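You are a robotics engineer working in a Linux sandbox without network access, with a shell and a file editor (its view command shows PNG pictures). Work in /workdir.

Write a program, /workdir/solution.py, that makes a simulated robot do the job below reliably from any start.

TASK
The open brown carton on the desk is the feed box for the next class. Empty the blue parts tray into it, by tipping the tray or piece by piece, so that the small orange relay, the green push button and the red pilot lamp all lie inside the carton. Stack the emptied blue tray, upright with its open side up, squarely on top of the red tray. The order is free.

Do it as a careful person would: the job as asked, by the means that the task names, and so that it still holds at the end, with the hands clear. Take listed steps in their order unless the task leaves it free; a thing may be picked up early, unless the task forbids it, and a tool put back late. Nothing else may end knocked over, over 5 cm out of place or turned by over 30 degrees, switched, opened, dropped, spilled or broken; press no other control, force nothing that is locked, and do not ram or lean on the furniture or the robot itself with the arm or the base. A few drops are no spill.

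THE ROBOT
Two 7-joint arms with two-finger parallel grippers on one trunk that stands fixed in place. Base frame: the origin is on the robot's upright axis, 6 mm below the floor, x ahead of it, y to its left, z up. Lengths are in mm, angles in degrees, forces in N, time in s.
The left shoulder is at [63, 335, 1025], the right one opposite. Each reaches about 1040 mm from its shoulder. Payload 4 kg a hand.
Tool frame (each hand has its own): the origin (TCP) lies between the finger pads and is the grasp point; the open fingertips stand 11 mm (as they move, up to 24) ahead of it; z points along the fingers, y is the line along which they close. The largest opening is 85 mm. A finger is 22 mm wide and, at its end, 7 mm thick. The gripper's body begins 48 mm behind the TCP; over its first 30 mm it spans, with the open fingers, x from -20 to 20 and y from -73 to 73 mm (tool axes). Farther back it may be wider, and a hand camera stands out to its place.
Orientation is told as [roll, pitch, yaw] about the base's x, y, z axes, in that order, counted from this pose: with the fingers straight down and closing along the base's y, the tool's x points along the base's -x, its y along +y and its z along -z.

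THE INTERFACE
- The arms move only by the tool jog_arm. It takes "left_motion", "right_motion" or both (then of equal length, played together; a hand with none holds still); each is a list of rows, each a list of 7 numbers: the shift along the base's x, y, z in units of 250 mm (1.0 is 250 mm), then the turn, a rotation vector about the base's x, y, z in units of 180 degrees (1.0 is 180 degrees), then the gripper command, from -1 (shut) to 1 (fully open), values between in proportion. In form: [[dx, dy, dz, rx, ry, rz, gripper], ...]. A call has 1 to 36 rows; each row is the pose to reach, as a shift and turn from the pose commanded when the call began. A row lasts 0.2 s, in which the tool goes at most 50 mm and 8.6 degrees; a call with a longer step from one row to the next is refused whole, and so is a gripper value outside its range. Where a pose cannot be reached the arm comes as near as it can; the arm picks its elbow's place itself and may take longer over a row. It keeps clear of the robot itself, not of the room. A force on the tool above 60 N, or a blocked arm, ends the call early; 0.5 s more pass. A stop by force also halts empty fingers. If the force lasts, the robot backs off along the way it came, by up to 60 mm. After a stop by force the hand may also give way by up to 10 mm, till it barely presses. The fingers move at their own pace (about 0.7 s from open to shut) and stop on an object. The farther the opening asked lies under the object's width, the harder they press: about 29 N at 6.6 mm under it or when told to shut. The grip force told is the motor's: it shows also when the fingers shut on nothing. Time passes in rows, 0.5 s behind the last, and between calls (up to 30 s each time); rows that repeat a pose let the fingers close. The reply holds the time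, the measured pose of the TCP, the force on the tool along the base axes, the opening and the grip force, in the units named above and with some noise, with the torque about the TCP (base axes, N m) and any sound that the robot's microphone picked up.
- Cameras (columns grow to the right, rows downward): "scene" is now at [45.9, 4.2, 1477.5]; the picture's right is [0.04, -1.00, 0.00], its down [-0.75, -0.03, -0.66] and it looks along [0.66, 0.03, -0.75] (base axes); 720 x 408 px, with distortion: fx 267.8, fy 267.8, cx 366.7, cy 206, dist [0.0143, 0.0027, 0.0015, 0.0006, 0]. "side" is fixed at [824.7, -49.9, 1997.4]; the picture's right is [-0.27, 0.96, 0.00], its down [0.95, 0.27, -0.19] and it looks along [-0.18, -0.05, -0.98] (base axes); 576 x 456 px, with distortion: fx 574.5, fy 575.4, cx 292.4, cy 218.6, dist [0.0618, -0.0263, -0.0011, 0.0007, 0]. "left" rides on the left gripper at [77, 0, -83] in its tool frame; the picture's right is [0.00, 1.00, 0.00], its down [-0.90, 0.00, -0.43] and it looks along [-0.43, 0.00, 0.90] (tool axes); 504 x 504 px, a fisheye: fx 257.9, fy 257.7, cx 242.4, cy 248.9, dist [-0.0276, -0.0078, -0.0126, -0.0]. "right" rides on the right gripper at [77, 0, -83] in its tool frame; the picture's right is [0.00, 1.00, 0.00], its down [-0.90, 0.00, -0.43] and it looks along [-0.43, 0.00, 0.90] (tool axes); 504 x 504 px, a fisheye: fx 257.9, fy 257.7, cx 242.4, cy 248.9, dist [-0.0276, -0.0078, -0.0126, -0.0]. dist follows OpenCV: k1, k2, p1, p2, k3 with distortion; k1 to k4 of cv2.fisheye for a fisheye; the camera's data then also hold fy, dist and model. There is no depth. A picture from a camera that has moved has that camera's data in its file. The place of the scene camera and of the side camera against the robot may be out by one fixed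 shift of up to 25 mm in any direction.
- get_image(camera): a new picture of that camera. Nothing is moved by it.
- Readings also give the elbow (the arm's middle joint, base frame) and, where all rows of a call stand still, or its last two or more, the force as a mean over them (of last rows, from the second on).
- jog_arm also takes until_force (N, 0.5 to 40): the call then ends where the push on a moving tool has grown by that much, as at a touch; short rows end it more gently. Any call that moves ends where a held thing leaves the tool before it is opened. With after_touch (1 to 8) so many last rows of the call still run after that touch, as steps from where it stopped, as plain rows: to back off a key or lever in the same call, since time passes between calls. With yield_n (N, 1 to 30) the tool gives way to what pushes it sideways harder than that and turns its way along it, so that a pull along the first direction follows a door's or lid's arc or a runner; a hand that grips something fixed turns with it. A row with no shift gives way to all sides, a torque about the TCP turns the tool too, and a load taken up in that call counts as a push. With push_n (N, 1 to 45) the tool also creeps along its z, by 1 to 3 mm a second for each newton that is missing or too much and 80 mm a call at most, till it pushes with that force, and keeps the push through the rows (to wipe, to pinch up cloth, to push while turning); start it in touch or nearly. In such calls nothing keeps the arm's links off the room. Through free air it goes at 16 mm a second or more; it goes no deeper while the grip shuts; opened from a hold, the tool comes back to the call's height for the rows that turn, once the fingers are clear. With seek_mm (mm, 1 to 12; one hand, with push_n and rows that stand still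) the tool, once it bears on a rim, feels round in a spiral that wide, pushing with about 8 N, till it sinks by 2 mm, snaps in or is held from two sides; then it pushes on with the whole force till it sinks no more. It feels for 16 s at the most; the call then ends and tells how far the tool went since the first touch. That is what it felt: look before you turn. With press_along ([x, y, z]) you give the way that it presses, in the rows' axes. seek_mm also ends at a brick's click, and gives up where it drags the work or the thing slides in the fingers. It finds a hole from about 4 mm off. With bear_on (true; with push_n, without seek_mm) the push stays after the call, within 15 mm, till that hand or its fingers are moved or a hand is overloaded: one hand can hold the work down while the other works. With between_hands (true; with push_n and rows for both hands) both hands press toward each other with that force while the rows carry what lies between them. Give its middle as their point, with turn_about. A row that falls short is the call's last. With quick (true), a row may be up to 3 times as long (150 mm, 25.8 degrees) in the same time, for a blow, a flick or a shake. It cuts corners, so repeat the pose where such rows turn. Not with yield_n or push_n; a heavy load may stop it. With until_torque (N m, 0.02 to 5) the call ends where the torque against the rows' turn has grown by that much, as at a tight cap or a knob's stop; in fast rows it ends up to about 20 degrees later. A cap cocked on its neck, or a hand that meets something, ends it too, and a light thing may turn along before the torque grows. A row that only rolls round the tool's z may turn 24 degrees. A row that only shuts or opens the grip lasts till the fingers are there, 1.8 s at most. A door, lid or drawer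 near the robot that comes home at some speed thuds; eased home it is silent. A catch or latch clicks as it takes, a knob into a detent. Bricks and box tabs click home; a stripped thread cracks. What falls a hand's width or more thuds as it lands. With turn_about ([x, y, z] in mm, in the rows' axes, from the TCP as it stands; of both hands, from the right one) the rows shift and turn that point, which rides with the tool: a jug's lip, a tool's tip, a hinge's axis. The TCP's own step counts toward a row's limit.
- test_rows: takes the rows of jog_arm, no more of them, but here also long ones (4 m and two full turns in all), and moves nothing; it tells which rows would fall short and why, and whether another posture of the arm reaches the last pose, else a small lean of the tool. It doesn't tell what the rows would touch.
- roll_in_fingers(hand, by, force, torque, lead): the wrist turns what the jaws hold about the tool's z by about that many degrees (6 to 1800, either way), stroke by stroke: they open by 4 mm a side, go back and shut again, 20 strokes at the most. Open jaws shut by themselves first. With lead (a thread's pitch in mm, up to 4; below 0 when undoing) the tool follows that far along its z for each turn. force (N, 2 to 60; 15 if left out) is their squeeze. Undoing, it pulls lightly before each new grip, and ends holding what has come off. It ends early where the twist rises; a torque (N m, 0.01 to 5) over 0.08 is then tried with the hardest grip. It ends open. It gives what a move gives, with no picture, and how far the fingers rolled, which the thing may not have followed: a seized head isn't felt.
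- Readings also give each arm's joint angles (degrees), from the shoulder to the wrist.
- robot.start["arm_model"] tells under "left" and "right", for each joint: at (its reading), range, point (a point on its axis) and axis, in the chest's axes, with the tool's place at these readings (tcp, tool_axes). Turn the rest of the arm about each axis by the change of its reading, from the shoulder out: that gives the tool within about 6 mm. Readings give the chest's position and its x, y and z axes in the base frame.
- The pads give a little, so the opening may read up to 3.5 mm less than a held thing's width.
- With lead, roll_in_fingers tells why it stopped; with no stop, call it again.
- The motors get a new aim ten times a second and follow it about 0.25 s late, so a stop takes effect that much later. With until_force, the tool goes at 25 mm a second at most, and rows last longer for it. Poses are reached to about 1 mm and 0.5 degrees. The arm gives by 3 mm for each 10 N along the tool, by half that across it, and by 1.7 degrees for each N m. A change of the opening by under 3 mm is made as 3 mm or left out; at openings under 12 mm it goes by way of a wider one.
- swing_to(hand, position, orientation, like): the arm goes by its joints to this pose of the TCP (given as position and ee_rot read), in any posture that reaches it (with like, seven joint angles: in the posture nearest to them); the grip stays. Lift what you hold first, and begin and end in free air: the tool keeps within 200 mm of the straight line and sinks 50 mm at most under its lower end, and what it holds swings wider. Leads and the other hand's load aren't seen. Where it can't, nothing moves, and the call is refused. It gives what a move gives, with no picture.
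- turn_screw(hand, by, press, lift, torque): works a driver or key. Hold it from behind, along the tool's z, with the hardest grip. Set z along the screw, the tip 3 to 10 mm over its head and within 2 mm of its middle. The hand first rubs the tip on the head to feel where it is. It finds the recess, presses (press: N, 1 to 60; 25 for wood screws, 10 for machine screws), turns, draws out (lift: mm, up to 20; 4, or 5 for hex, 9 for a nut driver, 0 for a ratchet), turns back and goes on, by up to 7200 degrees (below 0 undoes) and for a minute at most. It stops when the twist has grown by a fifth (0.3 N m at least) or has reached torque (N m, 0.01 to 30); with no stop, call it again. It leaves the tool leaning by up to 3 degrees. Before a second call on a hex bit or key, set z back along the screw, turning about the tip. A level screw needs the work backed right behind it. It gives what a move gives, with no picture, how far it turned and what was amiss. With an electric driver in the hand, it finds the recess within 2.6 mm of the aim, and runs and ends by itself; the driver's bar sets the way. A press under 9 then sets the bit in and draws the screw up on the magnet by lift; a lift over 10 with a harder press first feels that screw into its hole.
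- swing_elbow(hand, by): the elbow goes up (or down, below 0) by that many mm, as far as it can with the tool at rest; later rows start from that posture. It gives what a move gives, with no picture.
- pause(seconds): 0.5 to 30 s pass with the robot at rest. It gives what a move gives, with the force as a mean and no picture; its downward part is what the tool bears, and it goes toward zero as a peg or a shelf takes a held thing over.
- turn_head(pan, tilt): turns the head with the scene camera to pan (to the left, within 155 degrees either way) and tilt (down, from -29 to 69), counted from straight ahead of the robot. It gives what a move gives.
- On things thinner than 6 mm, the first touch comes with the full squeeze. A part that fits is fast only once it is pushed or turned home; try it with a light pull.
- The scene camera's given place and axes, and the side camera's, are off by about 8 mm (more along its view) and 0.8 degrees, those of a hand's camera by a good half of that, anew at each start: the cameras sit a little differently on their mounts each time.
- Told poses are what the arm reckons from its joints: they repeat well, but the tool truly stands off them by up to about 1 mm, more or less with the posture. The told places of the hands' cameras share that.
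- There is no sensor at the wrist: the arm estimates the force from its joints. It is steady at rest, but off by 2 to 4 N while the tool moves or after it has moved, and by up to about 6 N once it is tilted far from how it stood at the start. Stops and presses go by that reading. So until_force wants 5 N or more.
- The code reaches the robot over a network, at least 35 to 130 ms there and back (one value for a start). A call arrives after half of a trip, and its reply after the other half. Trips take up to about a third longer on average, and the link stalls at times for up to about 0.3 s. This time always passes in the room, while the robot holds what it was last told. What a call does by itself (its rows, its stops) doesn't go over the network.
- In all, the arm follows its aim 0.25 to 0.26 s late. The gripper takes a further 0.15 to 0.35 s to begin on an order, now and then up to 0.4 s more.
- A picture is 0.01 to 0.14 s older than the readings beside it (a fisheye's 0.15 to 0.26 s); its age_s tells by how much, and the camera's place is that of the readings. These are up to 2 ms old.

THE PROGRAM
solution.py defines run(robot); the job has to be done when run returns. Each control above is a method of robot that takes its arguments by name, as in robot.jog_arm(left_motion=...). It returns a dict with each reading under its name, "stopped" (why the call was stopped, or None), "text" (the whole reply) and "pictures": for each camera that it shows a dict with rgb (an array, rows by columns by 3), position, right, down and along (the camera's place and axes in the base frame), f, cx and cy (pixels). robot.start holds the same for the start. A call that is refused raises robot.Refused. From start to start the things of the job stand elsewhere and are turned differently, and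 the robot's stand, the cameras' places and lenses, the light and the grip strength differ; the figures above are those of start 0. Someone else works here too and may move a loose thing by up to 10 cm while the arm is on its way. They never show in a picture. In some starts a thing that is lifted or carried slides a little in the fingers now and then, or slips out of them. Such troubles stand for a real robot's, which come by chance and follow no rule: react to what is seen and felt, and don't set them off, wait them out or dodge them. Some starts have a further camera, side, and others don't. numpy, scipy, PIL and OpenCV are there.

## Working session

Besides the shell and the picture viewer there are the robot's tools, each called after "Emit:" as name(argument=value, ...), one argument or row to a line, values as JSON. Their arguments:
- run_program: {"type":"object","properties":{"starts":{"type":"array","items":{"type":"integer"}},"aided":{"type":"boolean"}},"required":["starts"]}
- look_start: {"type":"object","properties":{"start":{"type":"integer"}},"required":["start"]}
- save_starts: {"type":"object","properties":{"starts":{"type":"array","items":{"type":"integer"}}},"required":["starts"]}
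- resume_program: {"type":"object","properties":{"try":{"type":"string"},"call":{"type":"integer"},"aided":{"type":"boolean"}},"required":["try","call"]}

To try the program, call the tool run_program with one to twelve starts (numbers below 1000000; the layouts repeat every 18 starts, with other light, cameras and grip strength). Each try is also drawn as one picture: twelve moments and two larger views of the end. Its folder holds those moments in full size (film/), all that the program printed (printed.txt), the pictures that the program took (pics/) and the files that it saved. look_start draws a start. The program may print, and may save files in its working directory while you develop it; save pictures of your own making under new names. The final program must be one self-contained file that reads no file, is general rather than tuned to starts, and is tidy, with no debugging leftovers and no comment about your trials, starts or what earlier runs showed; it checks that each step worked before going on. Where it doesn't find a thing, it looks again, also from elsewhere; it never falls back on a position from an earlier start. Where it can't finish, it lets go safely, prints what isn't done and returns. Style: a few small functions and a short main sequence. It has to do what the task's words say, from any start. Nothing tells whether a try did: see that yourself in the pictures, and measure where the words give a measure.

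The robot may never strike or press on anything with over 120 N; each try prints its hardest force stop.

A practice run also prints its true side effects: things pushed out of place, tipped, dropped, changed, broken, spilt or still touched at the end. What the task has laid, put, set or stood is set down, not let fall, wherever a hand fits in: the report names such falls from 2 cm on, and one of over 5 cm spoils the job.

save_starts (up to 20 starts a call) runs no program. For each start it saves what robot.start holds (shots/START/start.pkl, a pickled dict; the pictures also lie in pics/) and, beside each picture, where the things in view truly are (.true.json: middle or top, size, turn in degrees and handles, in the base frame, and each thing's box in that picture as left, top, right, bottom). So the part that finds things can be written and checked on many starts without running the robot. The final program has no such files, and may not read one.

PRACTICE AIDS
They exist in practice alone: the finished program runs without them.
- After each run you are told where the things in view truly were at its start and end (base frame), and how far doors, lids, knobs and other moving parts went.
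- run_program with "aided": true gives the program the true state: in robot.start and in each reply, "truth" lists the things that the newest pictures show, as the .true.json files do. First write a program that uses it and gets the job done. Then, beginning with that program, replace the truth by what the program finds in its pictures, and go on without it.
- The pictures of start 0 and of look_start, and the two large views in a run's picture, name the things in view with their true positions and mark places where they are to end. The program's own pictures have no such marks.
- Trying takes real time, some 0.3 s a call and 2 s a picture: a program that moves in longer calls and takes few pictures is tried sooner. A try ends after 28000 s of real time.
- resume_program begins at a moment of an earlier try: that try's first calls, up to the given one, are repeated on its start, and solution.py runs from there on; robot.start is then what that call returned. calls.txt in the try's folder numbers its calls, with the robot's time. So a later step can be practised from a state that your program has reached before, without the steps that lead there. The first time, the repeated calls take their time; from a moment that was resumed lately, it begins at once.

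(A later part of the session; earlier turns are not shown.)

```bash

# ---------------------------------------------------------------- parts

def centre(outline):
    (x, y), _, _ = cv2.minAreaRect(outline[:, :2].astype(np.float32))
    return np.array([x, y, outline[0, 2]])


def find_part(bench, hands, part):
    """Look down on a part: in the tray, else in the carton or round about. Give its outline."""
    for name, spot in (("blue tray", (0, 0)), ("carton", (0, 45)), ("carton", (130, 170)),
                       ("carton", (-130, -170)), ("red tray", (0, 0))):
        hand = hands[name == "red tray"]
        place = apply(bench.boxes[name], (*spot, 0))
        for _ in range(3):
            hand.gaze(bench, place)
            bench.look(hand)
            outline = bench.spot(part, bench.views[-1])
            if outline is None or bench.within("carton", centre(outline)):
                break
            place, last = centre(outline), place
            if norm((place - last)[:2]) < 25:
                break
        if hand is hands[1]:
            hand.park()
        if outline is not None:
            return outline
    return None


def part_grasps(bench, part, outline):
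    """Ways to pinch a part across parallel sides, each with its opening and a cost."""
    _, sizes, angle = cv2.minAreaRect(outline[:, :2].astype(np.float32))
    standing_lamp = part == "lamp" and max(sizes) < 42
    place = centre(outline)
    floor = bench.desk + WALL * bench.within("blue tray", place)
    place[2] = floor + (31 if standing_lamp else 15)
    for turn, pitch, roll in product(range(0, 360, 30 if standing_lamp else 90),
                                     range(-45, 46, 9), range(-18, 19, 6)):
        width = sizes[turn % 180 == 0]
        opening = width + 22
        tool = backed(pose(place, rot("xyz", (roll, pitch, angle + turn)) @ FINGERS_DOWN), 10)
        lowest = apply(tool, corners((11, opening / 2 + 7, 24)))[:, 2].min()
        tool = backed_to(tool, tool[2, 3] + floor + 4 - lowest)
        yield tool, opening, 0.25 * abs(pitch) + 0.9 * abs(roll) + 0.5 * width


def plan_pick(bench, hand, part, outline):
    others = [bench.spot(other, bench.views[-1]) for other in PARTS if other != part]
    points = np.concatenate([bench.obstacles(*BOXES)] + [other + rise * UP for other in others
                                                         for rise in (0, 25) if other is not None])
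    plans = []
    for tool, opening, cost in part_grasps(bench, part, outline):
        slack = hand.slack(tool, backed_to(tool, bench.desk + TRAVEL_HEIGHT))
        gap = clearance(tool, opening, points) if slack > 0 else 0
        if gap > 4:
            plans.append((2 * min(gap, 14) + 0.2 * min(slack, 15) - cost, tool, opening))
    return max(plans, key=lambda plan: plan[0])[1:] if plans else None


def still_there(bench, hand, part, outline):
    if bench.look(hand) > 6:
        return False
    now = bench.spot(part, bench.views[-1])
    if now is None:
        return False
    sight = unit(centre(now) - bench.views[-1].frame[:3, 3])
    return norm(np.cross(centre(now) - centre(outline), sight)) < 11


def pick(bench, hand, part, outline, tool, opening):
    """Take a part, unless something has moved on the way; tell whether it is held."""
    hand.asked = min(opening, 85)
    stages = (backed_to(tool, bench.desk + TRAVEL_HEIGHT), backed(tool, 140), backed(tool, 60))
    if (all(hand.move(stage) and bench.look(hand) < 6 for stage in stages[:2])
            and hand.feel(stages[2]) and still_there(bench, hand, part, outline)
            and (hand.feel(tool) or apart(hand.tool, tool) < 6)):
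        hand.grip(0)
        if not hand.holds(15):
            hand.grip(opening)
    hand.withdraw(bench)
    return hand.holds(15)


@lru_cache(None)
def deepest(yaw, lean, toward):
    """In the carton's frame, the lowest pose to which a hand so turned gets between the flaps."""
    margin, tools = 10, []
    for x, y in product(range(-30, 61, 15), range(10, 51, 4)):
        tool = pose((x, y, CARTON[2]), aim(yaw, lean, toward))
        beside, ahead = hand_gaps(tool, 50, surface("carton"))
        tools.append(backed(tool, margin - ahead[beside < margin].min(initial=90)))
    return min(tools, key=lambda tool: tool[2, 3])


def plan_release(bench, hand):
    carton, tools = bench.boxes["carton"], []
    for angles in product((90, 255, 270, 285), range(8, 57, 8), range(0, 360, 15)):
        if hand.slack(carton @ pose((0, 25, CARTON[2]), aim(*angles))) > -30:
            tool = carton @ deepest(*angles)
            if hand.slack(tool, backed_to(tool, bench.desk + TRAVEL_HEIGHT)) > 0:
                tools.append(tool)
    tips = [apply(tool, (0, 0, 24))[2] - bench.desk for tool in tools]
    return tools[np.argmin(tips)] if tools and min(tips) < CARTON[2] + 25 else None


def stow(bench, hand):
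    """Lower the held part into the carton as far as the hand fits, and let it go there."""
    for _ in range(4):
        tool = plan_release(bench, hand)
        if tool is None or not hand.holds(15):
            break
        stages = ((hand.move, backed_to(tool, bench.desk + TRAVEL_HEIGHT)),
                  (hand.feel, backed_to(tool, bench.desk + 190)), (hand.feel, tool))
        inside = all(go(stage) and bench.look(hand) < 5 and "carton" in bench.seen
                     and hand.holds(15) for go, stage in stages)
        if inside:
            hand.grip(max(50, hand.read("opening") + 12))
        hand.withdraw(bench)
        if inside:
            return True
        bench.look(hand)
    return False


def move_part(bench, hands, part):
    for _ in range(6):
        outline = find_part(bench, hands, part)
        if outline is None:
            raise Unfinished(f"cannot find the {part}")
        if bench.within("carton", centre(outline)):
            return
        for hand in hands:
            plan = plan_pick(bench, hand, part, outline)
            if plan:
                break
        else:
            raise Unfinished(f"no hand gets at the {part}")
        if hand is hands[1]:
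            hands[0].park()
        done = pick(bench, hand, part, outline, *plan) and stow(bench, hand)
        if hand.holds(15):
            hand.move(backed_to(plan[0], bench.desk + TRAVEL_HEIGHT))
            hand.feel(plan[0])
            hand.grip(plan[1])
        hand.withdraw(bench)
        if hand is hands[1]:
            hand.park()
        if done:
            return
    raise Unfinished(f"the {part} is not in the carton")


# ---------------------------------------------------------------- tray

def wall_grips():
    """In the tray's frame, poses that pinch the middle of a wall, leaning along it."""
    for wall, flip, lean in product(range(4), (90, -90), range(-27, 46, 9)):
        rim = pose(turn=rot("z", 90 * wall)) @ pose((TRAY[wall % 2] - WALL / 2, 0, TRAY[2]))
        yield backed(rim @ pose(turn=aim(flip, lean, flip + 180)), -12)


def stack_poses(bench):
    return [bench.boxes["red tray"] @ pose(TRAY[2] * UP, rot("z", turn)) for turn in (0, 180)]


def handover_pose(bench, hand, grip):
    """Between the arms, with the held wall on the holder's side."""
    return pose((590, 0, bench.desk + CARRY_HEIGHT), rot("z", 90 * hand.sign - bearing(grip[:3, 3])))


def carry_route(bench, hand, grip, start, goal):
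    """Tool poses that lift the tray, turn it well away from the panel and bring it over a goal."""
    if apart(start, goal) < 50:
        stops = [start, shifted(start, 20 * UP), shifted(goal, 20 * UP)]
    else:
        high = [shifted(tray, (bench.desk + CARRY_HEIGHT - tray[2, 3]) * UP) for tray in (start, goal)]
        clear = [shifted(tray, -bench.console[:3, 0] * max(0, (inv(bench.console) @ tray)[0, 3] + 200))
                 for tray in high]
        stops = [start, high[0], *clear, high[1]]
    return [tool for a, b in zip(stops, stops[1:])
            for tool in hand.path(a @ grip, b @ grip, inv(grip)[:3, 3], step=25, turn_step=5)]


def rate_carry(bench, hand, grip, start, goal):
    """How roomy and easy it is to take the tray to a goal with this grip; 0 if it cannot be."""
    if hand.slack(start @ grip, goal @ grip) < 0:
        return 0
    route = carry_route(bench, hand, grip, start, goal)
    points = bench.obstacles("carton")
    gap = min(clearance(tray @ grip, 26, points) for tray in (start, goal))
    slack = hand.slack(*route, goal @ grip)
    return (gap > 5 and slack > 0) * (100 + 2 * gap + 0.4 * min(slack, 50) - 0.2 * len(route))


def plan_grip(bench, hands, giver=None):
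    """The best hand and grip for stacking or, failing that, for handing the tray over."""
    tray = bench.boxes["blue tray"]
    choices = [(hand, grip) for hand in hands for grip in wall_grips() if hand is not giver
               and (giver is None or grip[:2, 3] @ unit(inv(giver.load)[:2, 3]) < -60)]
    for direct in (True, False):
        rates = [max(rate_carry(bench, hand, grip, tray, goal) for goal in
                     (stack_poses(bench) if direct else [handover_pose(bench, hand, grip)]))
                 for hand, grip in choices]
        if max(rates) > 0:
            return choices[np.argmax(rates)]
    raise Unfinished("no hand gets at the blue tray")


def take_tray(bench, hand, grip):
    """Pinch the tray's wall, unless something has moved on the way."""
    hand.asked = 26
    tool = bench.boxes["blue tray"] @ grip
    stages = ((hand.move, hand.drawn_in(backed_to(backed(tool, 80), bench.desk + TRAVEL_HEIGHT))),
              (hand.feel, backed(tool, 60)))
    if (all(go(stage) and bench.look(hand) < 6 for go, stage in stages)
            and hand.feel(bench.boxes["blue tray"] @ grip) and bench.look(hand) < 6):
        hand.grip(0)
        if hand.holds(1.5) and not hand.holds(3 * WALL):
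            hand.load = inv(grip)
            return True
        hand.grip(26)
    hand.move(backed(hand.tool, 40))
    hand.withdraw(bench)
    return False


def release_tray(bench, hand):
    hand.grip(26)
    hand.load = None
    hand.move(backed(hand.tool, 60))
    hand.withdraw(bench)


def watch_tray(bench, hand, *watchers):
    """Look again while the tray is held; tell whether it still is and nothing else has moved."""
    before = dict(bench.boxes)
    bench.boxes["blue tray"] = hand.tool @ hand.load
    bench.look(hand, *watchers)
    hand.load = inv(hand.tool) @ bench.boxes["blue tray"]
    return hand.holds(1.5) and all(apart(before[name], bench.boxes[name]) < 10
                                   for name in ("red tray", "carton"))


def set_on_red(bench, hand, watcher, goal):
    """Come down in stages, lining the trays up anew at each; let go once the rim bears it."""
    def over(height):
        seat = min(stack_poses(bench), key=lambda seat: apart(seat, goal))
        return shifted(seat, height * UP) @ inv(hand.load)

    wrist = apply(over(0), (0, 0, -310))
    place = np.array([450, watcher.sign * (300 + max(watcher.sign * np.array([wrist[1], goal[1, 3]]))),
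                      bench.desk + TRAVEL_HEIGHT])
    toward = bearing(goal[:3, 3] - place)
    watcher.move(watcher.drawn_in(pose(place, aim(toward + 180, 55, toward))))
    heights = [height for height in (80, 20, 6) if over(height)[2, 3] < hand.tool[2, 3] + 10]
    if (watch_tray(bench, hand, watcher)
            and all(hand.feel(over(height)) and watch_tray(bench, hand, watcher) for height in heights)):
        hand.feel(over(4))
        hand.feel(over(-6), step=2)
        if abs(hand.tool[2, 3] - over(0)[2, 3]) < 4:
            release_tray(bench, hand)
            bench.look(hand, watcher)
    watcher.park()


def carry_tray(bench, hands, hand):
    """Take the held tray to the red one or, where this hand cannot, give it to the other."""
    other = hands[hand is hands[0]]
    grip, tray = inv(hand.load), hand.tool @ hand.load
    rates = [rate_carry(bench, hand, grip, tray, goal) for goal in stack_poses(bench)]
    goal = stack_poses(bench)[np.argmax(rates)] if max(rates) else handover_pose(bench, hand, grip)
    if not hand.follow(carry_route(bench, hand, grip, tray, goal)):
        return
    if max(rates):
        set_on_red(bench, hand, other, goal)
    else:
        watch_tray(bench, hand)
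        if hand.holds(1.5) and take_tray(bench, *plan_grip(bench, hands, hand)):
            release_tray(bench, hand)
            hand.park()


def stacked(bench):
    return ({"blue tray", "red tray"} <= bench.seen
            and min(apart(seat, bench.boxes["blue tray"]) for seat in stack_poses(bench)) < 5)


def stack_tray(bench, hands):
    for _ in range(12):
        holder = next((hand for hand in hands if hand.load is not None), None)
        if holder is None:
            for hand in hands:
                hand.park()
            bench.look()
            if stacked(bench):
                return
            take_tray(bench, *plan_grip(bench, hands))
        elif holder.holds(1.5):
            carry_tray(bench, hands, holder)
        else:
            release_tray(bench, holder)
    raise Unfinished("the blue tray is not stacked squarely on the red one")


def run(robot):
    bench, hands = Bench(robot), (Hand(robot, "left"), Hand(robot, "right"))
    try:
        for hand in hands:
            hand.park()
        survey(bench, hands)
        for part in PARTS:
            move_part(bench, hands, part)
        stack_tray(bench, hands)
        print("Done: the parts lie in the carton and the blue tray is on the red one.")
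    except (Unfinished, robot.Refused) as trouble:
        print(f"Not done: {trouble}")
E
cat > tail.py <<'E'


# ================= development logging =================
import pickle as _pk, time as _tm, traceback as _tb, sys as _sys
_log=open('log.txt','w'); _S={'n':0,'truth':{}, 'calls':0}
def _p(*a): print(*a,file=_log,flush=True)
def _fmt(T):
    e=Rotation.from_matrix(T[:3,:3]).as_euler('xyz',degrees=True)
    return '(%.1f %.1f %.1f|%.1f %.1f %.1f)'%(*T[:3,3],*e)
def _s(v):
    if isinstance(v,np.ndarray):
        if v.shape==(4,4): return _fmt(v if v[2,2]>0 else v@pose(turn=FINGERS_DOWN))
        if v.ndim==2 and len(v)>4: return 'outline'+str([np.round(x,1).tolist() for x in cv2.minAreaRect(v[:,:2].astype(np.float32))])
        return str(np.round(v,1))
    if isinstance(v,Hand): return v.side
    if isinstance(v,(Bench,)): return ''
    if isinstance(v,View): return 'v%d'%v.n
    if isinstance(v,(tuple,list)): return '' if v and isinstance(v[-1],Hand) else '['+' '.join(map(_s,v))+']'
    if isinstance(v,(float,np.floating)): return '%.2f'%v
    return str(v)
class _Robot:
    def __init__(s,r): s.r=r; s.start=r.start; s.Refused=r.Refused
    def __getattr__(s,name):
        def call(**k):
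            L=getattr(s.r,name)(**k); _S['calls']+=1
            if name=='get_image':
                _S['n']+=1; _pk.dump(L,open('v%03d.pkl'%_S['n'],'wb'))
                for t in L.get('truth',[]):
                    if t['name'] in('relay','spare button','pilot lamp','open carton','parts tray'):
                        key=(t['name'],*t['centre'],t.get('yaw'),t.get('tilt'))
                        if key not in _S['truth']: _S['truth'][key]=1; _p('      TRUE',*key)
            if name=='jog_arm':
                h='left' if 'left_motion' in k else 'right'
                who=[f.name for f in _tb.extract_stack() if f.name not in('call','follow','w','<genexpr>')][-2:]
                _p('   #%d t%.0f'%(_S['calls'],L['clock']),h[0].upper(),'/'.join(who),L[h+'_position'],'o',L[h+'_opening'],'q',[round(x) for x in L[h+'_joint angles']],*(['STOP',L['stopped'][:110],L[h+'_ft_force']] if L['stopped'] else []),*['NOTE %s: %s'%(a,b) for a,b in L.items() if '_' not in a and 'allow' not in a and a not in('stopped','text','clock','pictures','chest position','chest axes','head pan, tilt','truth')])
            return L
        return call
def _wrap(owner,name,after=None):
    f=owner[name] if isinstance(owner,dict) else getattr(owner,name)
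    def w(*a,**k):
        t=_tm.process_time(); r=f(*a,**k)
        if after: after(r,*a)
        else: _p(name,*filter(None,map(_s,a)),'->',_s(r),'%.0fs'%(_tm.process_time()-t))
        return r
    if isinstance(owner,dict): owner[name]=w
    else: setattr(owner,name,w)
def _boxes(r,b,*a):
    vs=getattr(b,'views',[]); out=[]
    for n,T in b.boxes.items():
        o=b.outlines(n,vs) if vs else []
        e=misfit(n,T,o) if o else np.zeros(1)
        out.append('%s%s %d/%.2f/%.2f'%(n[0],_fmt(T),len(e),np.mean(abs(e)<2),np.mean(e>4)))
    _p('  look',_s(vs),_s(r),*sorted(out))
_wrap(View,'__init__',lambda r,v,*a:setattr(v,'n',_S['n']))
_wrap(Bench,'look',_boxes); _wrap(globals(),'glance',_boxes)
_wrap(Bench,'calibrate',lambda r,b,*a:(_boxes(r,b),_p('  mounts',*[_fmt(m) for m in b.mounts.values()])))
_wrap(Bench,'find_console',lambda r,b,*a:_p('  console',_fmt(b.console),'%.0f'%norm(b.console[:2,3])))
for _n in 'survey find_part plan_pick still_there pick plan_release stow plan_grip take_tray set_on_red stacked drag_part'.split():
    if _n in globals(): _wrap(globals(),_n)
_run=run
def run(robot):
    print('\n'*3000)
    _run(_Robot(robot))
    _p('cpu',_tm.process_time())
E
cat sol.py tail.py > ../solution.py; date
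```

```text
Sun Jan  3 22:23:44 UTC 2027
```

Emit:
run_program(
  starts=[0],
  aided=true,
)

```text
start 0: the program ran to its end; ended at 227 s after 173 calls; force stops 0; side effects: none; picture: runs/009_start0/film.png
truly, at the start (base frame, mm): relay middle [744.0, 101.0, 831.0], turned -6.0 degrees; open carton middle [704.0, -119.0, 914.0], turned 92.0 degrees; spare button middle [752.0, 189.0, 841.0], turned -6.0 degrees; pilot lamp middle [759.0, 258.0, 843.0], turned -6.0 degrees; parts tray middle [752.0, 189.0, 851.0], turned 84.0 degrees; parts tray middle [708.0, -448.0, 851.0], turned -178.0 degrees
truly, at the end (base frame, mm): relay middle [744.0, 101.0, 831.0], turned -6.0 degrees; open carton middle [704.0, -119.0, 914.0], turned 92.0 degrees; spare button middle [711.0, 227.0, 841.0], turned -6.0 degrees; pilot lamp middle [693.0, -148.0, 834.0], turned -169.0 degrees; parts tray middle [752.0, 189.0, 851.0], turned 84.0 degrees; parts tray middle [708.0, -448.0, 851.0], turned -178.0 degrees; second clamp meter jaw trigger middle [750.0, 446.0, 833.0], turned to -0.0 degrees (shut 0.0, open 28.0); clamp meter second range knob middle [803.0, 465.0, 860.0], turned to 0.0 degrees (shut 0.0, open 150.0); second power console voltage knob middle [965.0, 93.0, 931.0], turned to -0.0 degrees (shut 0.0, open 228.0); clamp meter middle [801.0, 465.0, 833.0], turned 84.0 degrees; second logic module first input switch middle [1019.0, 200.0, 1236.0], turned to -7.0 degrees (shut -7.0, open 7.0); second logic module second input switch middle [1013.0, 145.0, 1236.0], turned to -7.0 degrees (shut -7.0, open 7.0); second power console emergency stop button middle [975.0, 408.0, 896.0], slid to 0.0 (shut 0.0, open 8.0); second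 signal generator power switch middle [1027.0, 286.0, 1236.0], turned to -7.0 degrees (shut -7.0, open 7.0); second logic module gate knob middle [1003.0, 81.0, 1236.0], turned to -0.0 degrees (shut 0.0, open 100.0); second desk left drawer middle [761.0, 153.0, 696.0], slid to 0.0 (shut 0.0, open 320.0)
truly, parts that move: second clamp meter jaw trigger turns from 0 (shut) to 28 (open) degrees: -0 at the start, -0 to -0 on the way, -0 at the end; clamp meter second range knob turns from 0 (shut) to 150 (open) degrees: 0 at the start, 0 to 0 on the way, 0 at the end; second power console voltage knob turns from 0 (shut) to 228 (open) degrees: -0 at the start, -0 to -0 on the way, -0 at the end; second power console start button slides from 0 (shut) to 3 (open) mm: -0 at the start, -0 to -0 on the way, -0 at the end; second logic module first input switch turns from -7 (shut) to 7 (open) degrees: -7 at the start, -7 to -7 on the way, -7 at the end; second logic module second input switch turns from -7 (shut) to 7 (open) degrees: -7 at the start, -7 to -7 on the way, -7 at the end; second logic module gate knob turns from 0 (shut) to 100 (open) degrees: -0 at the start, -0 to -0 on the way, -0 at the end; second signal generator power switch turns from -7 (shut) to 7 (open) degrees: -7 at the start, -7 to -7 on the way, -7 at the end


















































































































































































































































































































































































































































































































































































































































































































































































































































































































































































































































































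







































































































































































































































































































































































































































































































































































































































































































































































































































































































































































































































































































































































































































































































































































































































































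Not done: the button is not in the carton
```

```bash
cd /workdir/dev; wc -l sol.py tail.py; sed -n 1,400p sol.py
```

```text
  829 sol.py
   64 tail.py
  893 total
"""Move the three parts from the blue tray into the carton, then stack the tray on the red one.

Poses are 4 x 4 matrices in the base frame; lengths are in mm, angles in degrees.
"""
from functools import lru_cache
from itertools import product

import cv2
import numpy as np
from numpy.linalg import inv, norm
from scipy.ndimage import map_coordinates
from scipy.optimize import least_squares
from scipy.spatial.transform import Rotation

UP = np.array([0.0, 0.0, 1.0])
FINGERS_DOWN = np.diag([-1.0, 1.0, -1.0])

# Shapes, each about the middle of its own bottom.
TRAY = (130, 90, 70)  # half length, half width, height
CARTON = (110, 80, 130)
FLAPS = [np.array([(-110, -80, 130), (110, -80, 130), (-110, -14, 166), (110, -14, 166)]),
         np.array([(-110, 80, 130), (34, 80, 130), (-113, 61, 196), (34, 63, 196)])]
WALL = 4
BOXES = {"blue tray": TRAY, "red tray": TRAY, "carton": CARTON}
PARTS = ("lamp", "button", "relay")

# Hue, its tolerance, least saturation and range of brightness.
COLOURS = {"blue tray": (219, 14, 0.38, 0.15, 9), "red tray": (2, 14, 0.42, 0.2, 9),
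           "carton": (33, 15, 0.3, 0.04, 9), "lamp": (-2, 20, 0.45, 0.25, 9),
           "button": (140, 35, 0.3, 0.2, 9), "relay": (38, 20, 0.27, 0.72, 9),
           "black": (0, 181, -1, -1, 0.27)}

CARRY_HEIGHT = 225  # of a carried tray's bottom over the desk
TRAVEL_HEIGHT = 265  # of a travelling hand's TCP over the desk
TOUCH = 8  # N


class Unfinished(Exception):
    """A step cannot be done."""


# ---------------------------------------------------------------- geometry

def rot(axes, angles):
    return Rotation.from_euler(axes, angles, degrees=True).as_matrix()


def pose(position=(0, 0, 0), turn=np.eye(3)):
    matrix = np.eye(4)
    matrix[:3, :3], matrix[:3, 3] = turn, position
    return matrix


def offset(six):
    return pose(six[:3], Rotation.from_rotvec(six[3:], degrees=True).as_matrix())


def shifted(frame, shift):
    return pose(shift) @ frame


def backed(tool, distance):
    return tool @ pose((0, 0, -distance))


def backed_to(tool, height):
    return backed(tool, max(0, (tool[2, 3] - height) / tool[2, 2]))


def apply(frame, points):
    return np.asarray(points) @ frame[:3, :3].T + frame[:3, 3]


def unit(vectors):
    return vectors / (norm(vectors, axis=-1, keepdims=True) + 1e-12)


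def wrap(angle):
    return (angle + 180) % 360 - 180


def bearing(vector):
    return np.degrees(np.arctan2(vector[1], vector[0]))


def aim(yaw, lean=0, toward=0):
    """Fingers down and turned by yaw, then leant so that they point toward a bearing."""
    return rot("zyz", (yaw - toward, -lean, toward)) @ FINGERS_DOWN


def corners(size):
    return np.array(list(product((-size[0], size[0]), (-size[1], size[1]), (0, size[2]))))


def apart(a, b):
    """How far the corners of a tray-sized box move between two poses."""
    return norm(apply(a, corners(TRAY)) - apply(b, corners(TRAY)), axis=1).max()


@lru_cache(None)
def surface(name):
    """Points all over the walls and flaps of a box."""
    x, y, z = np.array(BOXES[name]) - WALL / 2
    foot = np.array([(x, y, 0), (x, -y, 0), (-x, -y, 0), (-x, y, 0)])
    plates = [(a, b, a + z * UP, b + z * UP) for a, b in zip(foot, np.roll(foot, 1, 0))]
    return np.concatenate([np.linspace(np.linspace(a, b, 40), np.linspace(c, d, 40), 9)
                           for a, b, c, d in plates + FLAPS * (name == "carton")]).reshape(-1, 3)


# ---------------------------------------------------------------- seeing

class View:
    """One picture, white-balanced, with the means to turn pixels into rays."""

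    def __init__(self, bench, camera):
        picture = bench.robot.get_image(camera=camera)["pictures"][camera]
        self.camera, self.mounts = camera, bench.mounts
        self.told = pose(picture["position"],
                         np.array([picture[axis] for axis in ("right", "down", "along")]).T)
        self.model = cv2.fisheye if picture.get("model") == "fisheye" else cv2
        self.focal = picture["f"]
        self.lens = (np.array([[self.focal, 0, picture["cx"]],
                               [0, picture.get("fy", self.focal), picture["cy"]], [0, 0, 1.0]]),
                     np.array(picture.get("dist", np.zeros(4)), float))
        rgb = picture["rgb"].astype(np.float32)
        grey = rgb[(rgb.min(2) > 0.72 * rgb.max(2)) & (rgb.max(2) > 60) & (rgb.max(2) < 252)]
        cast = np.median(grey / grey.mean(1, keepdims=True), axis=0)
        self.rgb = (rgb / cast / np.percentile(grey.mean(1), 90)).astype(np.float32)
        self.hsv = cv2.cvtColor(cv2.GaussianBlur(self.rgb, (0, 0), 0.8), cv2.COLOR_RGB2HSV)

    @property
    def frame(self):
        return self.told @ self.mounts[self.camera]

    def distance(self, point):
        return norm(point - self.told[:3, 3])

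    def rays(self, pixels):
        flat = self.model.undistortPoints(np.array(pixels, float).reshape(-1, 1, 2), *self.lens)
        return unit(np.c_[flat[:, 0], np.ones(len(flat))])

    def on_level(self, pixels, height):
        rays = self.rays(pixels) @ self.frame[:3, :3].T
        return self.frame[:3, 3] + rays * (height - self.frame[2, 3]) / rays[:, 2:].clip(max=-0.01)

    def pixels(self, points):
        local = apply(inv(self.frame), points).reshape(-1, 1, 3)
        local[..., 2] = local[..., 2].clip(min=1)
        return self.model.projectPoints(local, np.zeros(3), np.zeros(3), *self.lens)[0][:, 0]

    def mask(self, colour):
        hue, tolerance, saturation, darkest, brightest = COLOURS[colour]
        h, s, v = cv2.split(self.hsv)
        mask = (abs(wrap(h - hue)) < tolerance) & (s > saturation) & (v > darkest) & (v < brightest)
        return cv2.morphologyEx(mask.astype(np.uint8), cv2.MORPH_OPEN, np.ones((3, 3), np.uint8))

    def blobs(self, mask, height):
        """The area (square mm), place and contour of each patch, as if it lay at a height."""
        for contour in cv2.findContours(mask, cv2.RETR_EXTERNAL, cv2.CHAIN_APPROX_NONE)[0]:
            place = self.on_level(contour[:, 0].mean(0), height)[0]
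            area = cv2.contourArea(contour) + len(contour) / 2
            yield area * (self.distance(place) / self.focal) ** 2, place, contour[:, 0]

    def edge(self, contour):
        """The contour to a fraction of a pixel, where it borders on grey background."""
        along = unit(np.roll(contour, -3, 0) - np.roll(contour, 3, 0))
        outward, steps = along[:, ::-1] * (-1, 1), np.arange(-3, 4.1, 0.5)
        x, y = (contour[:, None] + steps[:, None] * outward[:, None]).transpose(2, 0, 1)
        profile = np.stack([map_coordinates(c, (y, x), order=1) for c in cv2.split(self.rgb)], -1)
        slope = norm(np.diff(profile, axis=1), axis=2)
        weight = (slope - 0.4 * slope.max(1, keepdims=True)).clip(min=1e-9)
        exact = contour + outward * (weight @ (steps[1:] - 0.25) / weight.sum(1))[:, None]
        beyond = profile[:, -1]
        return exact[beyond.min(1) > np.maximum(0.3, 0.65 * beyond.max(1))]

    def outline(self, name, near):
        """Rays that graze the box that stands somewhere near a place."""
        edges = [self.edge(contour)[::1 + len(contour) // 300]
                 for area, place, contour in self.blobs(self.mask(name), near[2] + 35)
                 if area > 2000 and norm((place - near)[:2]) < 320]
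        pixels = np.concatenate(edges + [np.zeros((0, 2))])
        if self.camera != "scene":
            fingers = self.pixels(apply(self.told, (0, 45, 105)))
            pixels = pixels[norm(pixels - fingers, axis=1) > 110]
        return self.rays(pixels) if len(pixels) > 20 else None


def outside_hull(rays, vertices):
    """By what angle (radians) each ray passes outside a convex body."""
    planes = unit(np.cross(vertices[:, None], vertices)[~np.eye(len(vertices), dtype=bool)])
    return (rays @ planes[(planes @ vertices.T).max(1) < 1e-6].T).max(1)


def misfit(name, frame, outlines):
    """How far seen outlines lie outside the box at that pose, in units of their noise."""
    bodies = [corners(BOXES[name])] + FLAPS * (name == "carton")
    errors = []
    for view, rays in outlines:
        local, distance = inv(view.frame) @ frame, view.distance(frame[:3, 3])
        angle = np.min([outside_hull(rays, apply(local, body)) for body in bodies], axis=0)
        errors.append(angle * distance / (0.5 + distance / 700))
    return np.concatenate(errors)


def solve(errors, spreads, scales):
    """Least squares that discounts outliers, ever more sharply, for unknowns near zero."""
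    def cost(x, scale):
        e = errors(x * spreads)
        return np.r_[np.sign(e) * scale * np.sqrt(np.log1p((e / scale) ** 2)), 3 * x]

    x = np.zeros(len(spreads))
    for scale in scales:
        x = least_squares(cost, x, args=(scale,), max_nfev=15, ftol=1e-4).x
    return x * spreads


def fit(name, guess, outlines, scales, spreads):
    """The pose near a guess that explains the outlines best, and how well it does (up to 1)."""
    frame = guess @ offset(solve(lambda x: misfit(name, guess @ offset(x), outlines),
                                 np.array(spreads), scales))
    errors = misfit(name, frame, outlines)
    return np.mean(abs(errors) < 2 * scales[-1]) - np.mean(errors > 4 * scales[-1]), frame


class Bench:
    """What is known of the desk, the boxes on it and the cameras that see them."""

    def __init__(self, robot):
        self.robot = robot
        self.mounts = {camera: np.eye(4) for camera in ("scene", "left", "right")}
        self.boxes = {}
        self.desk = 800.0  # a usual desk's height, until it is measured
        self.console = None  # on the foot of the instrument panel, x pointing into it

    def outlines(self, name, views):
        found = [(view, view.outline(name, self.boxes[name][:3, 3])) for view in views]
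        return [(view, rays) for view, rays in found if rays is not None]

    def search(self, name, views, rise=0.01, noise=1):
        """Fit a box from scratch, beginning at the largest patch of its colour."""
        patches = [(area, *place[:2]) for view in views
                   for area, place, _ in view.blobs(view.mask(name), self.desk + BOXES[name][2] / 2)
                   if area > 5000 and 300 < place[0] < 1100 and abs(place[1]) < 900]
        if not patches:
            return 0, None
        place = np.array([*max(patches)[1:], self.desk])
        found = [(view, view.outline(name, place)) for view in views]
        outlines = [(view, rays) for view, rays in found if rays is not None]
        fits = [fit(name, pose(place, rot("z", yaw)), outlines, (15, noise),
                    (100, 100, rise, 0.001, 0.001, 50))
                for yaw in range(0, 360 if name == "carton" else 180, 45) if outlines]
        return max(fits, key=lambda result: result[0], default=(0, None))

    def track(self, name, views):
        """Bring a box's pose up to date; tell whether the views bear it out."""
        free = name == "blue tray"
        spreads = (5, 5, 3, 1.5, 1.5, 3) if free else (5, 5, 0.01, 0.001, 0.001, 3)
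        outlines = self.outlines(name, views)
        if not outlines:
            return False
        quality, frame = fit(name, self.boxes[name], outlines, (3, 1), spreads)
        if quality < 0.7:
            others = [fit(name, self.boxes[name], outlines, (30, 6, 1), 20 * np.array(spreads)),
                      self.search(name, views)]
            better = max(others, key=lambda result: result[0])
            if better[0] > quality + 0.15:
                quality, frame = better
        if quality > 0.35:
            self.boxes[name] = frame
        return quality > 0.35

    def look(self, *hands):
        """Look with the head and these hands; tell how far any box is from where it was."""
        before = dict(self.boxes)
        self.views = [View(self, camera) for camera in ("scene", *(hand.side for hand in hands))]
        self.seen = {name for name in BOXES if self.track(name, self.views)}
        return max(apart(before[name], self.boxes[name]) for name in BOXES)

    def calibrate(self, views):
        """Fit the camera mounts, the desk's height and the boxes to all views together."""
        outlines = {name: self.outlines(name, views) for name in BOXES}
        guesses = {name: shifted(box, (self.desk - box[2, 3]) * UP)
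                   for name, box in self.boxes.items()}

        def errors(x):
            self.mounts.update(zip(self.mounts, map(offset, x[:18].reshape(3, 6))))
            for name, (dx, dy, turn) in zip(BOXES, x[19:].reshape(3, 3)):
                self.boxes[name] = guesses[name] @ offset((dx, dy, x[18], 0, 0, turn))
            return np.concatenate([misfit(name, self.boxes[name], outlines[name]) for name in BOXES])

        spreads = np.r_[np.repeat((20, 0.8, 4, 0.4, 4, 0.4), 3), 30, (50, 50, 20) * 3]
        errors(solve(errors, spreads, (20, 4, 1, 0.5)))
        self.desk = self.boxes["carton"][2, 3]

    def find_console(self, views):
        """The panel begins behind the boxes, on the line where the light desk turns dark."""
        def contrast(frame):
            total = 0
            for view in views:
                sides = [apply(frame, np.linspace((x, -600, 0), (x, 500, 0), 60)) for x in (-6, 6)]
                near, far = (map_coordinates(view.hsv[..., 2], view.pixels(side).T[::-1], order=0)
                             for side in sides)
                total += ((near > 0.7) & (far > 0.1) & (far < 0.65 * near)).sum()
            return total

        lines = [pose(self.desk * UP, rot("z", turn)) @ pose((distance, 0, 0))
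                 for turn in np.arange(-15, 15.1, 0.75) for distance in range(650, 1250, 6)]
        behind = np.concatenate([apply(self.boxes[name], corners(BOXES[name])) for name in BOXES])
        self.console = max((line for line in lines if apply(inv(line), behind)[:, 0].max() < 10),
                           key=contrast)

    def obstacles(self, *names):
        """Points on these boxes and on a plane just in front of the panel's knobs."""
        panel = np.array(list(product([-15], range(-900, 900, 20), range(0, 400, 25))))
        return np.concatenate([apply(self.boxes[name], surface(name)) for name in names]
                              + [apply(self.console, panel)])

    def within(self, name, place):
        return (abs(apply(inv(self.boxes[name]), place)[:2]) < BOXES[name][:2]).all()

    def spot(self, part, view):
        """The outline of a part, with its black body, as points at its middle's height."""
        level = self.desk + 20
        colour = view.mask(part)
        heads = [(self.within("blue tray", place), area, *contour.mean(0))
                 for area, place, contour in view.blobs(colour, level)
                 if 100 < area < 2500 and -480 < apply(inv(self.console), place)[0] < -5
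                 and abs(place[1]) < 800 and not self.within("red tray", place)]
        if not heads:
            return None
        head = np.array(max(heads)[2:])
        radius = 45 * view.focal / view.distance(view.on_level(head, level)[0])
        around = cv2.circle(np.zeros_like(colour), head.round().astype(int), round(radius), 1, -1)
        body = view.mask("black") & (1 - view.mask("carton"))
        whole = cv2.morphologyEx((colour | body) & around, cv2.MORPH_CLOSE,
                                 np.ones((2 * round(radius / 10) + 1,) * 2, np.uint8))
        contour = min((blob[2] for blob in view.blobs(whole, level)),
                      key=lambda contour: norm(contour.mean(0) - head))
        return view.on_level(contour, level)


# ---------------------------------------------------------------- moving

def hand_gaps(tool, opening, points):
    """How far the points lie beside and ahead of each block of the hand."""
    half = opening / 2
    # Middle x, half x, half y, rounding and front z of: fingers, inner links, outer links
    # (in three steps), palm, body, connector, camera, its strut, wrist module.
    x, half_x, half_y, rounding, front = np.array([
        (0, 11, half + 13, 0, 24), (0, 18, half + 15, 0, -18), (0, 13, half + 33, 0, -17),
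        (0, 13, min(half + 42, 73), 0, -35), (0, 13, min(half / 2 + 60, 74), 0, -52),
        (0, 20, 42, 0, -48), (0, 0, 0, 38, -98), (-45, 12, 12, 0, -84), (82, 16, 15, 0, -85),
        (54, 16, 7, 0, -105), (53, 13, 36, 10, -133)], np.float32).T[..., None]
    local = apply(inv(tool), points).astype(np.float32)
    px, py, pz = local[(abs(local - (20, 0, 0)) < (105, 100, 350)).all(1)].T
    beside = np.hypot((abs(px - x) - half_x).clip(min=0), (abs(py) - half_y).clip(min=0))
    return (beside - rounding).clip(min=0), pz - front


def clearance(tool, opening, points):
    """The least gap, counted up to 25 mm, while the hand comes in along its fingers."""
    beside, ahead = hand_gaps(tool, opening, points)
    return np.hypot(beside, ahead.clip(min=0)).min(initial=25)


def lean_and_yaw(tool):
    axis = np.cross(-UP, tool[:3, 2])
    lean = unit(axis) * np.degrees(np.arctan2(norm(axis), -tool[2, 2]))
    return lean, bearing(-(offset(np.r_[0, 0, 0, -lean]) @ tool)[:3, 0])


class Hand:
    """One arm with its gripper."""

    def __init__(self, robot, side):
        self.robot, self.side, self.sign = robot, side, 1 if side == "left" else -1
        self.shoulder = np.array([60, 330 * self.sign, 1025])
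        self.reply, self.asked = robot.start, 85
        self.load = None  # pose of a held tray in the tool's frame

    def read(self, name):
        return self.reply[f"{self.side}_{name}"]

    @property
    def tool(self):
        return pose(self.read("position"), rot("xyz", self.read("ee_rot")) @ FINGERS_DOWN)

    def posture(self, tool):
        """With the elbow up: the span from shoulder to wrist, the wrist's bend and its roll."""
        upper, fore, wrist = 420.8, 314.4, 309.5
        line = apply(tool, (0, 0, -wrist)) - self.shoulder
        span, line = norm(line), unit(line)
        angle = np.arccos(np.clip((span**2 + fore**2 - upper**2) / (2 * span * fore), -1, 1))
        x, y, z = (np.cos(angle) * line - np.sin(angle) * unit(UP - line * line[2])) @ tool[:3, :3]
        return span, bearing((z, np.hypot(x, y))), bearing((x, -self.sign * y))

    def slack(self, *tools):
        """How well the arm reaches all these poses; below 0 it does not."""
        return min(min(728 - span, span - 300, 2 * (113 - bend), 2 * (bend - 18), 157 - abs(roll))
                   for span, bend, roll in map(self.posture, tools))
```

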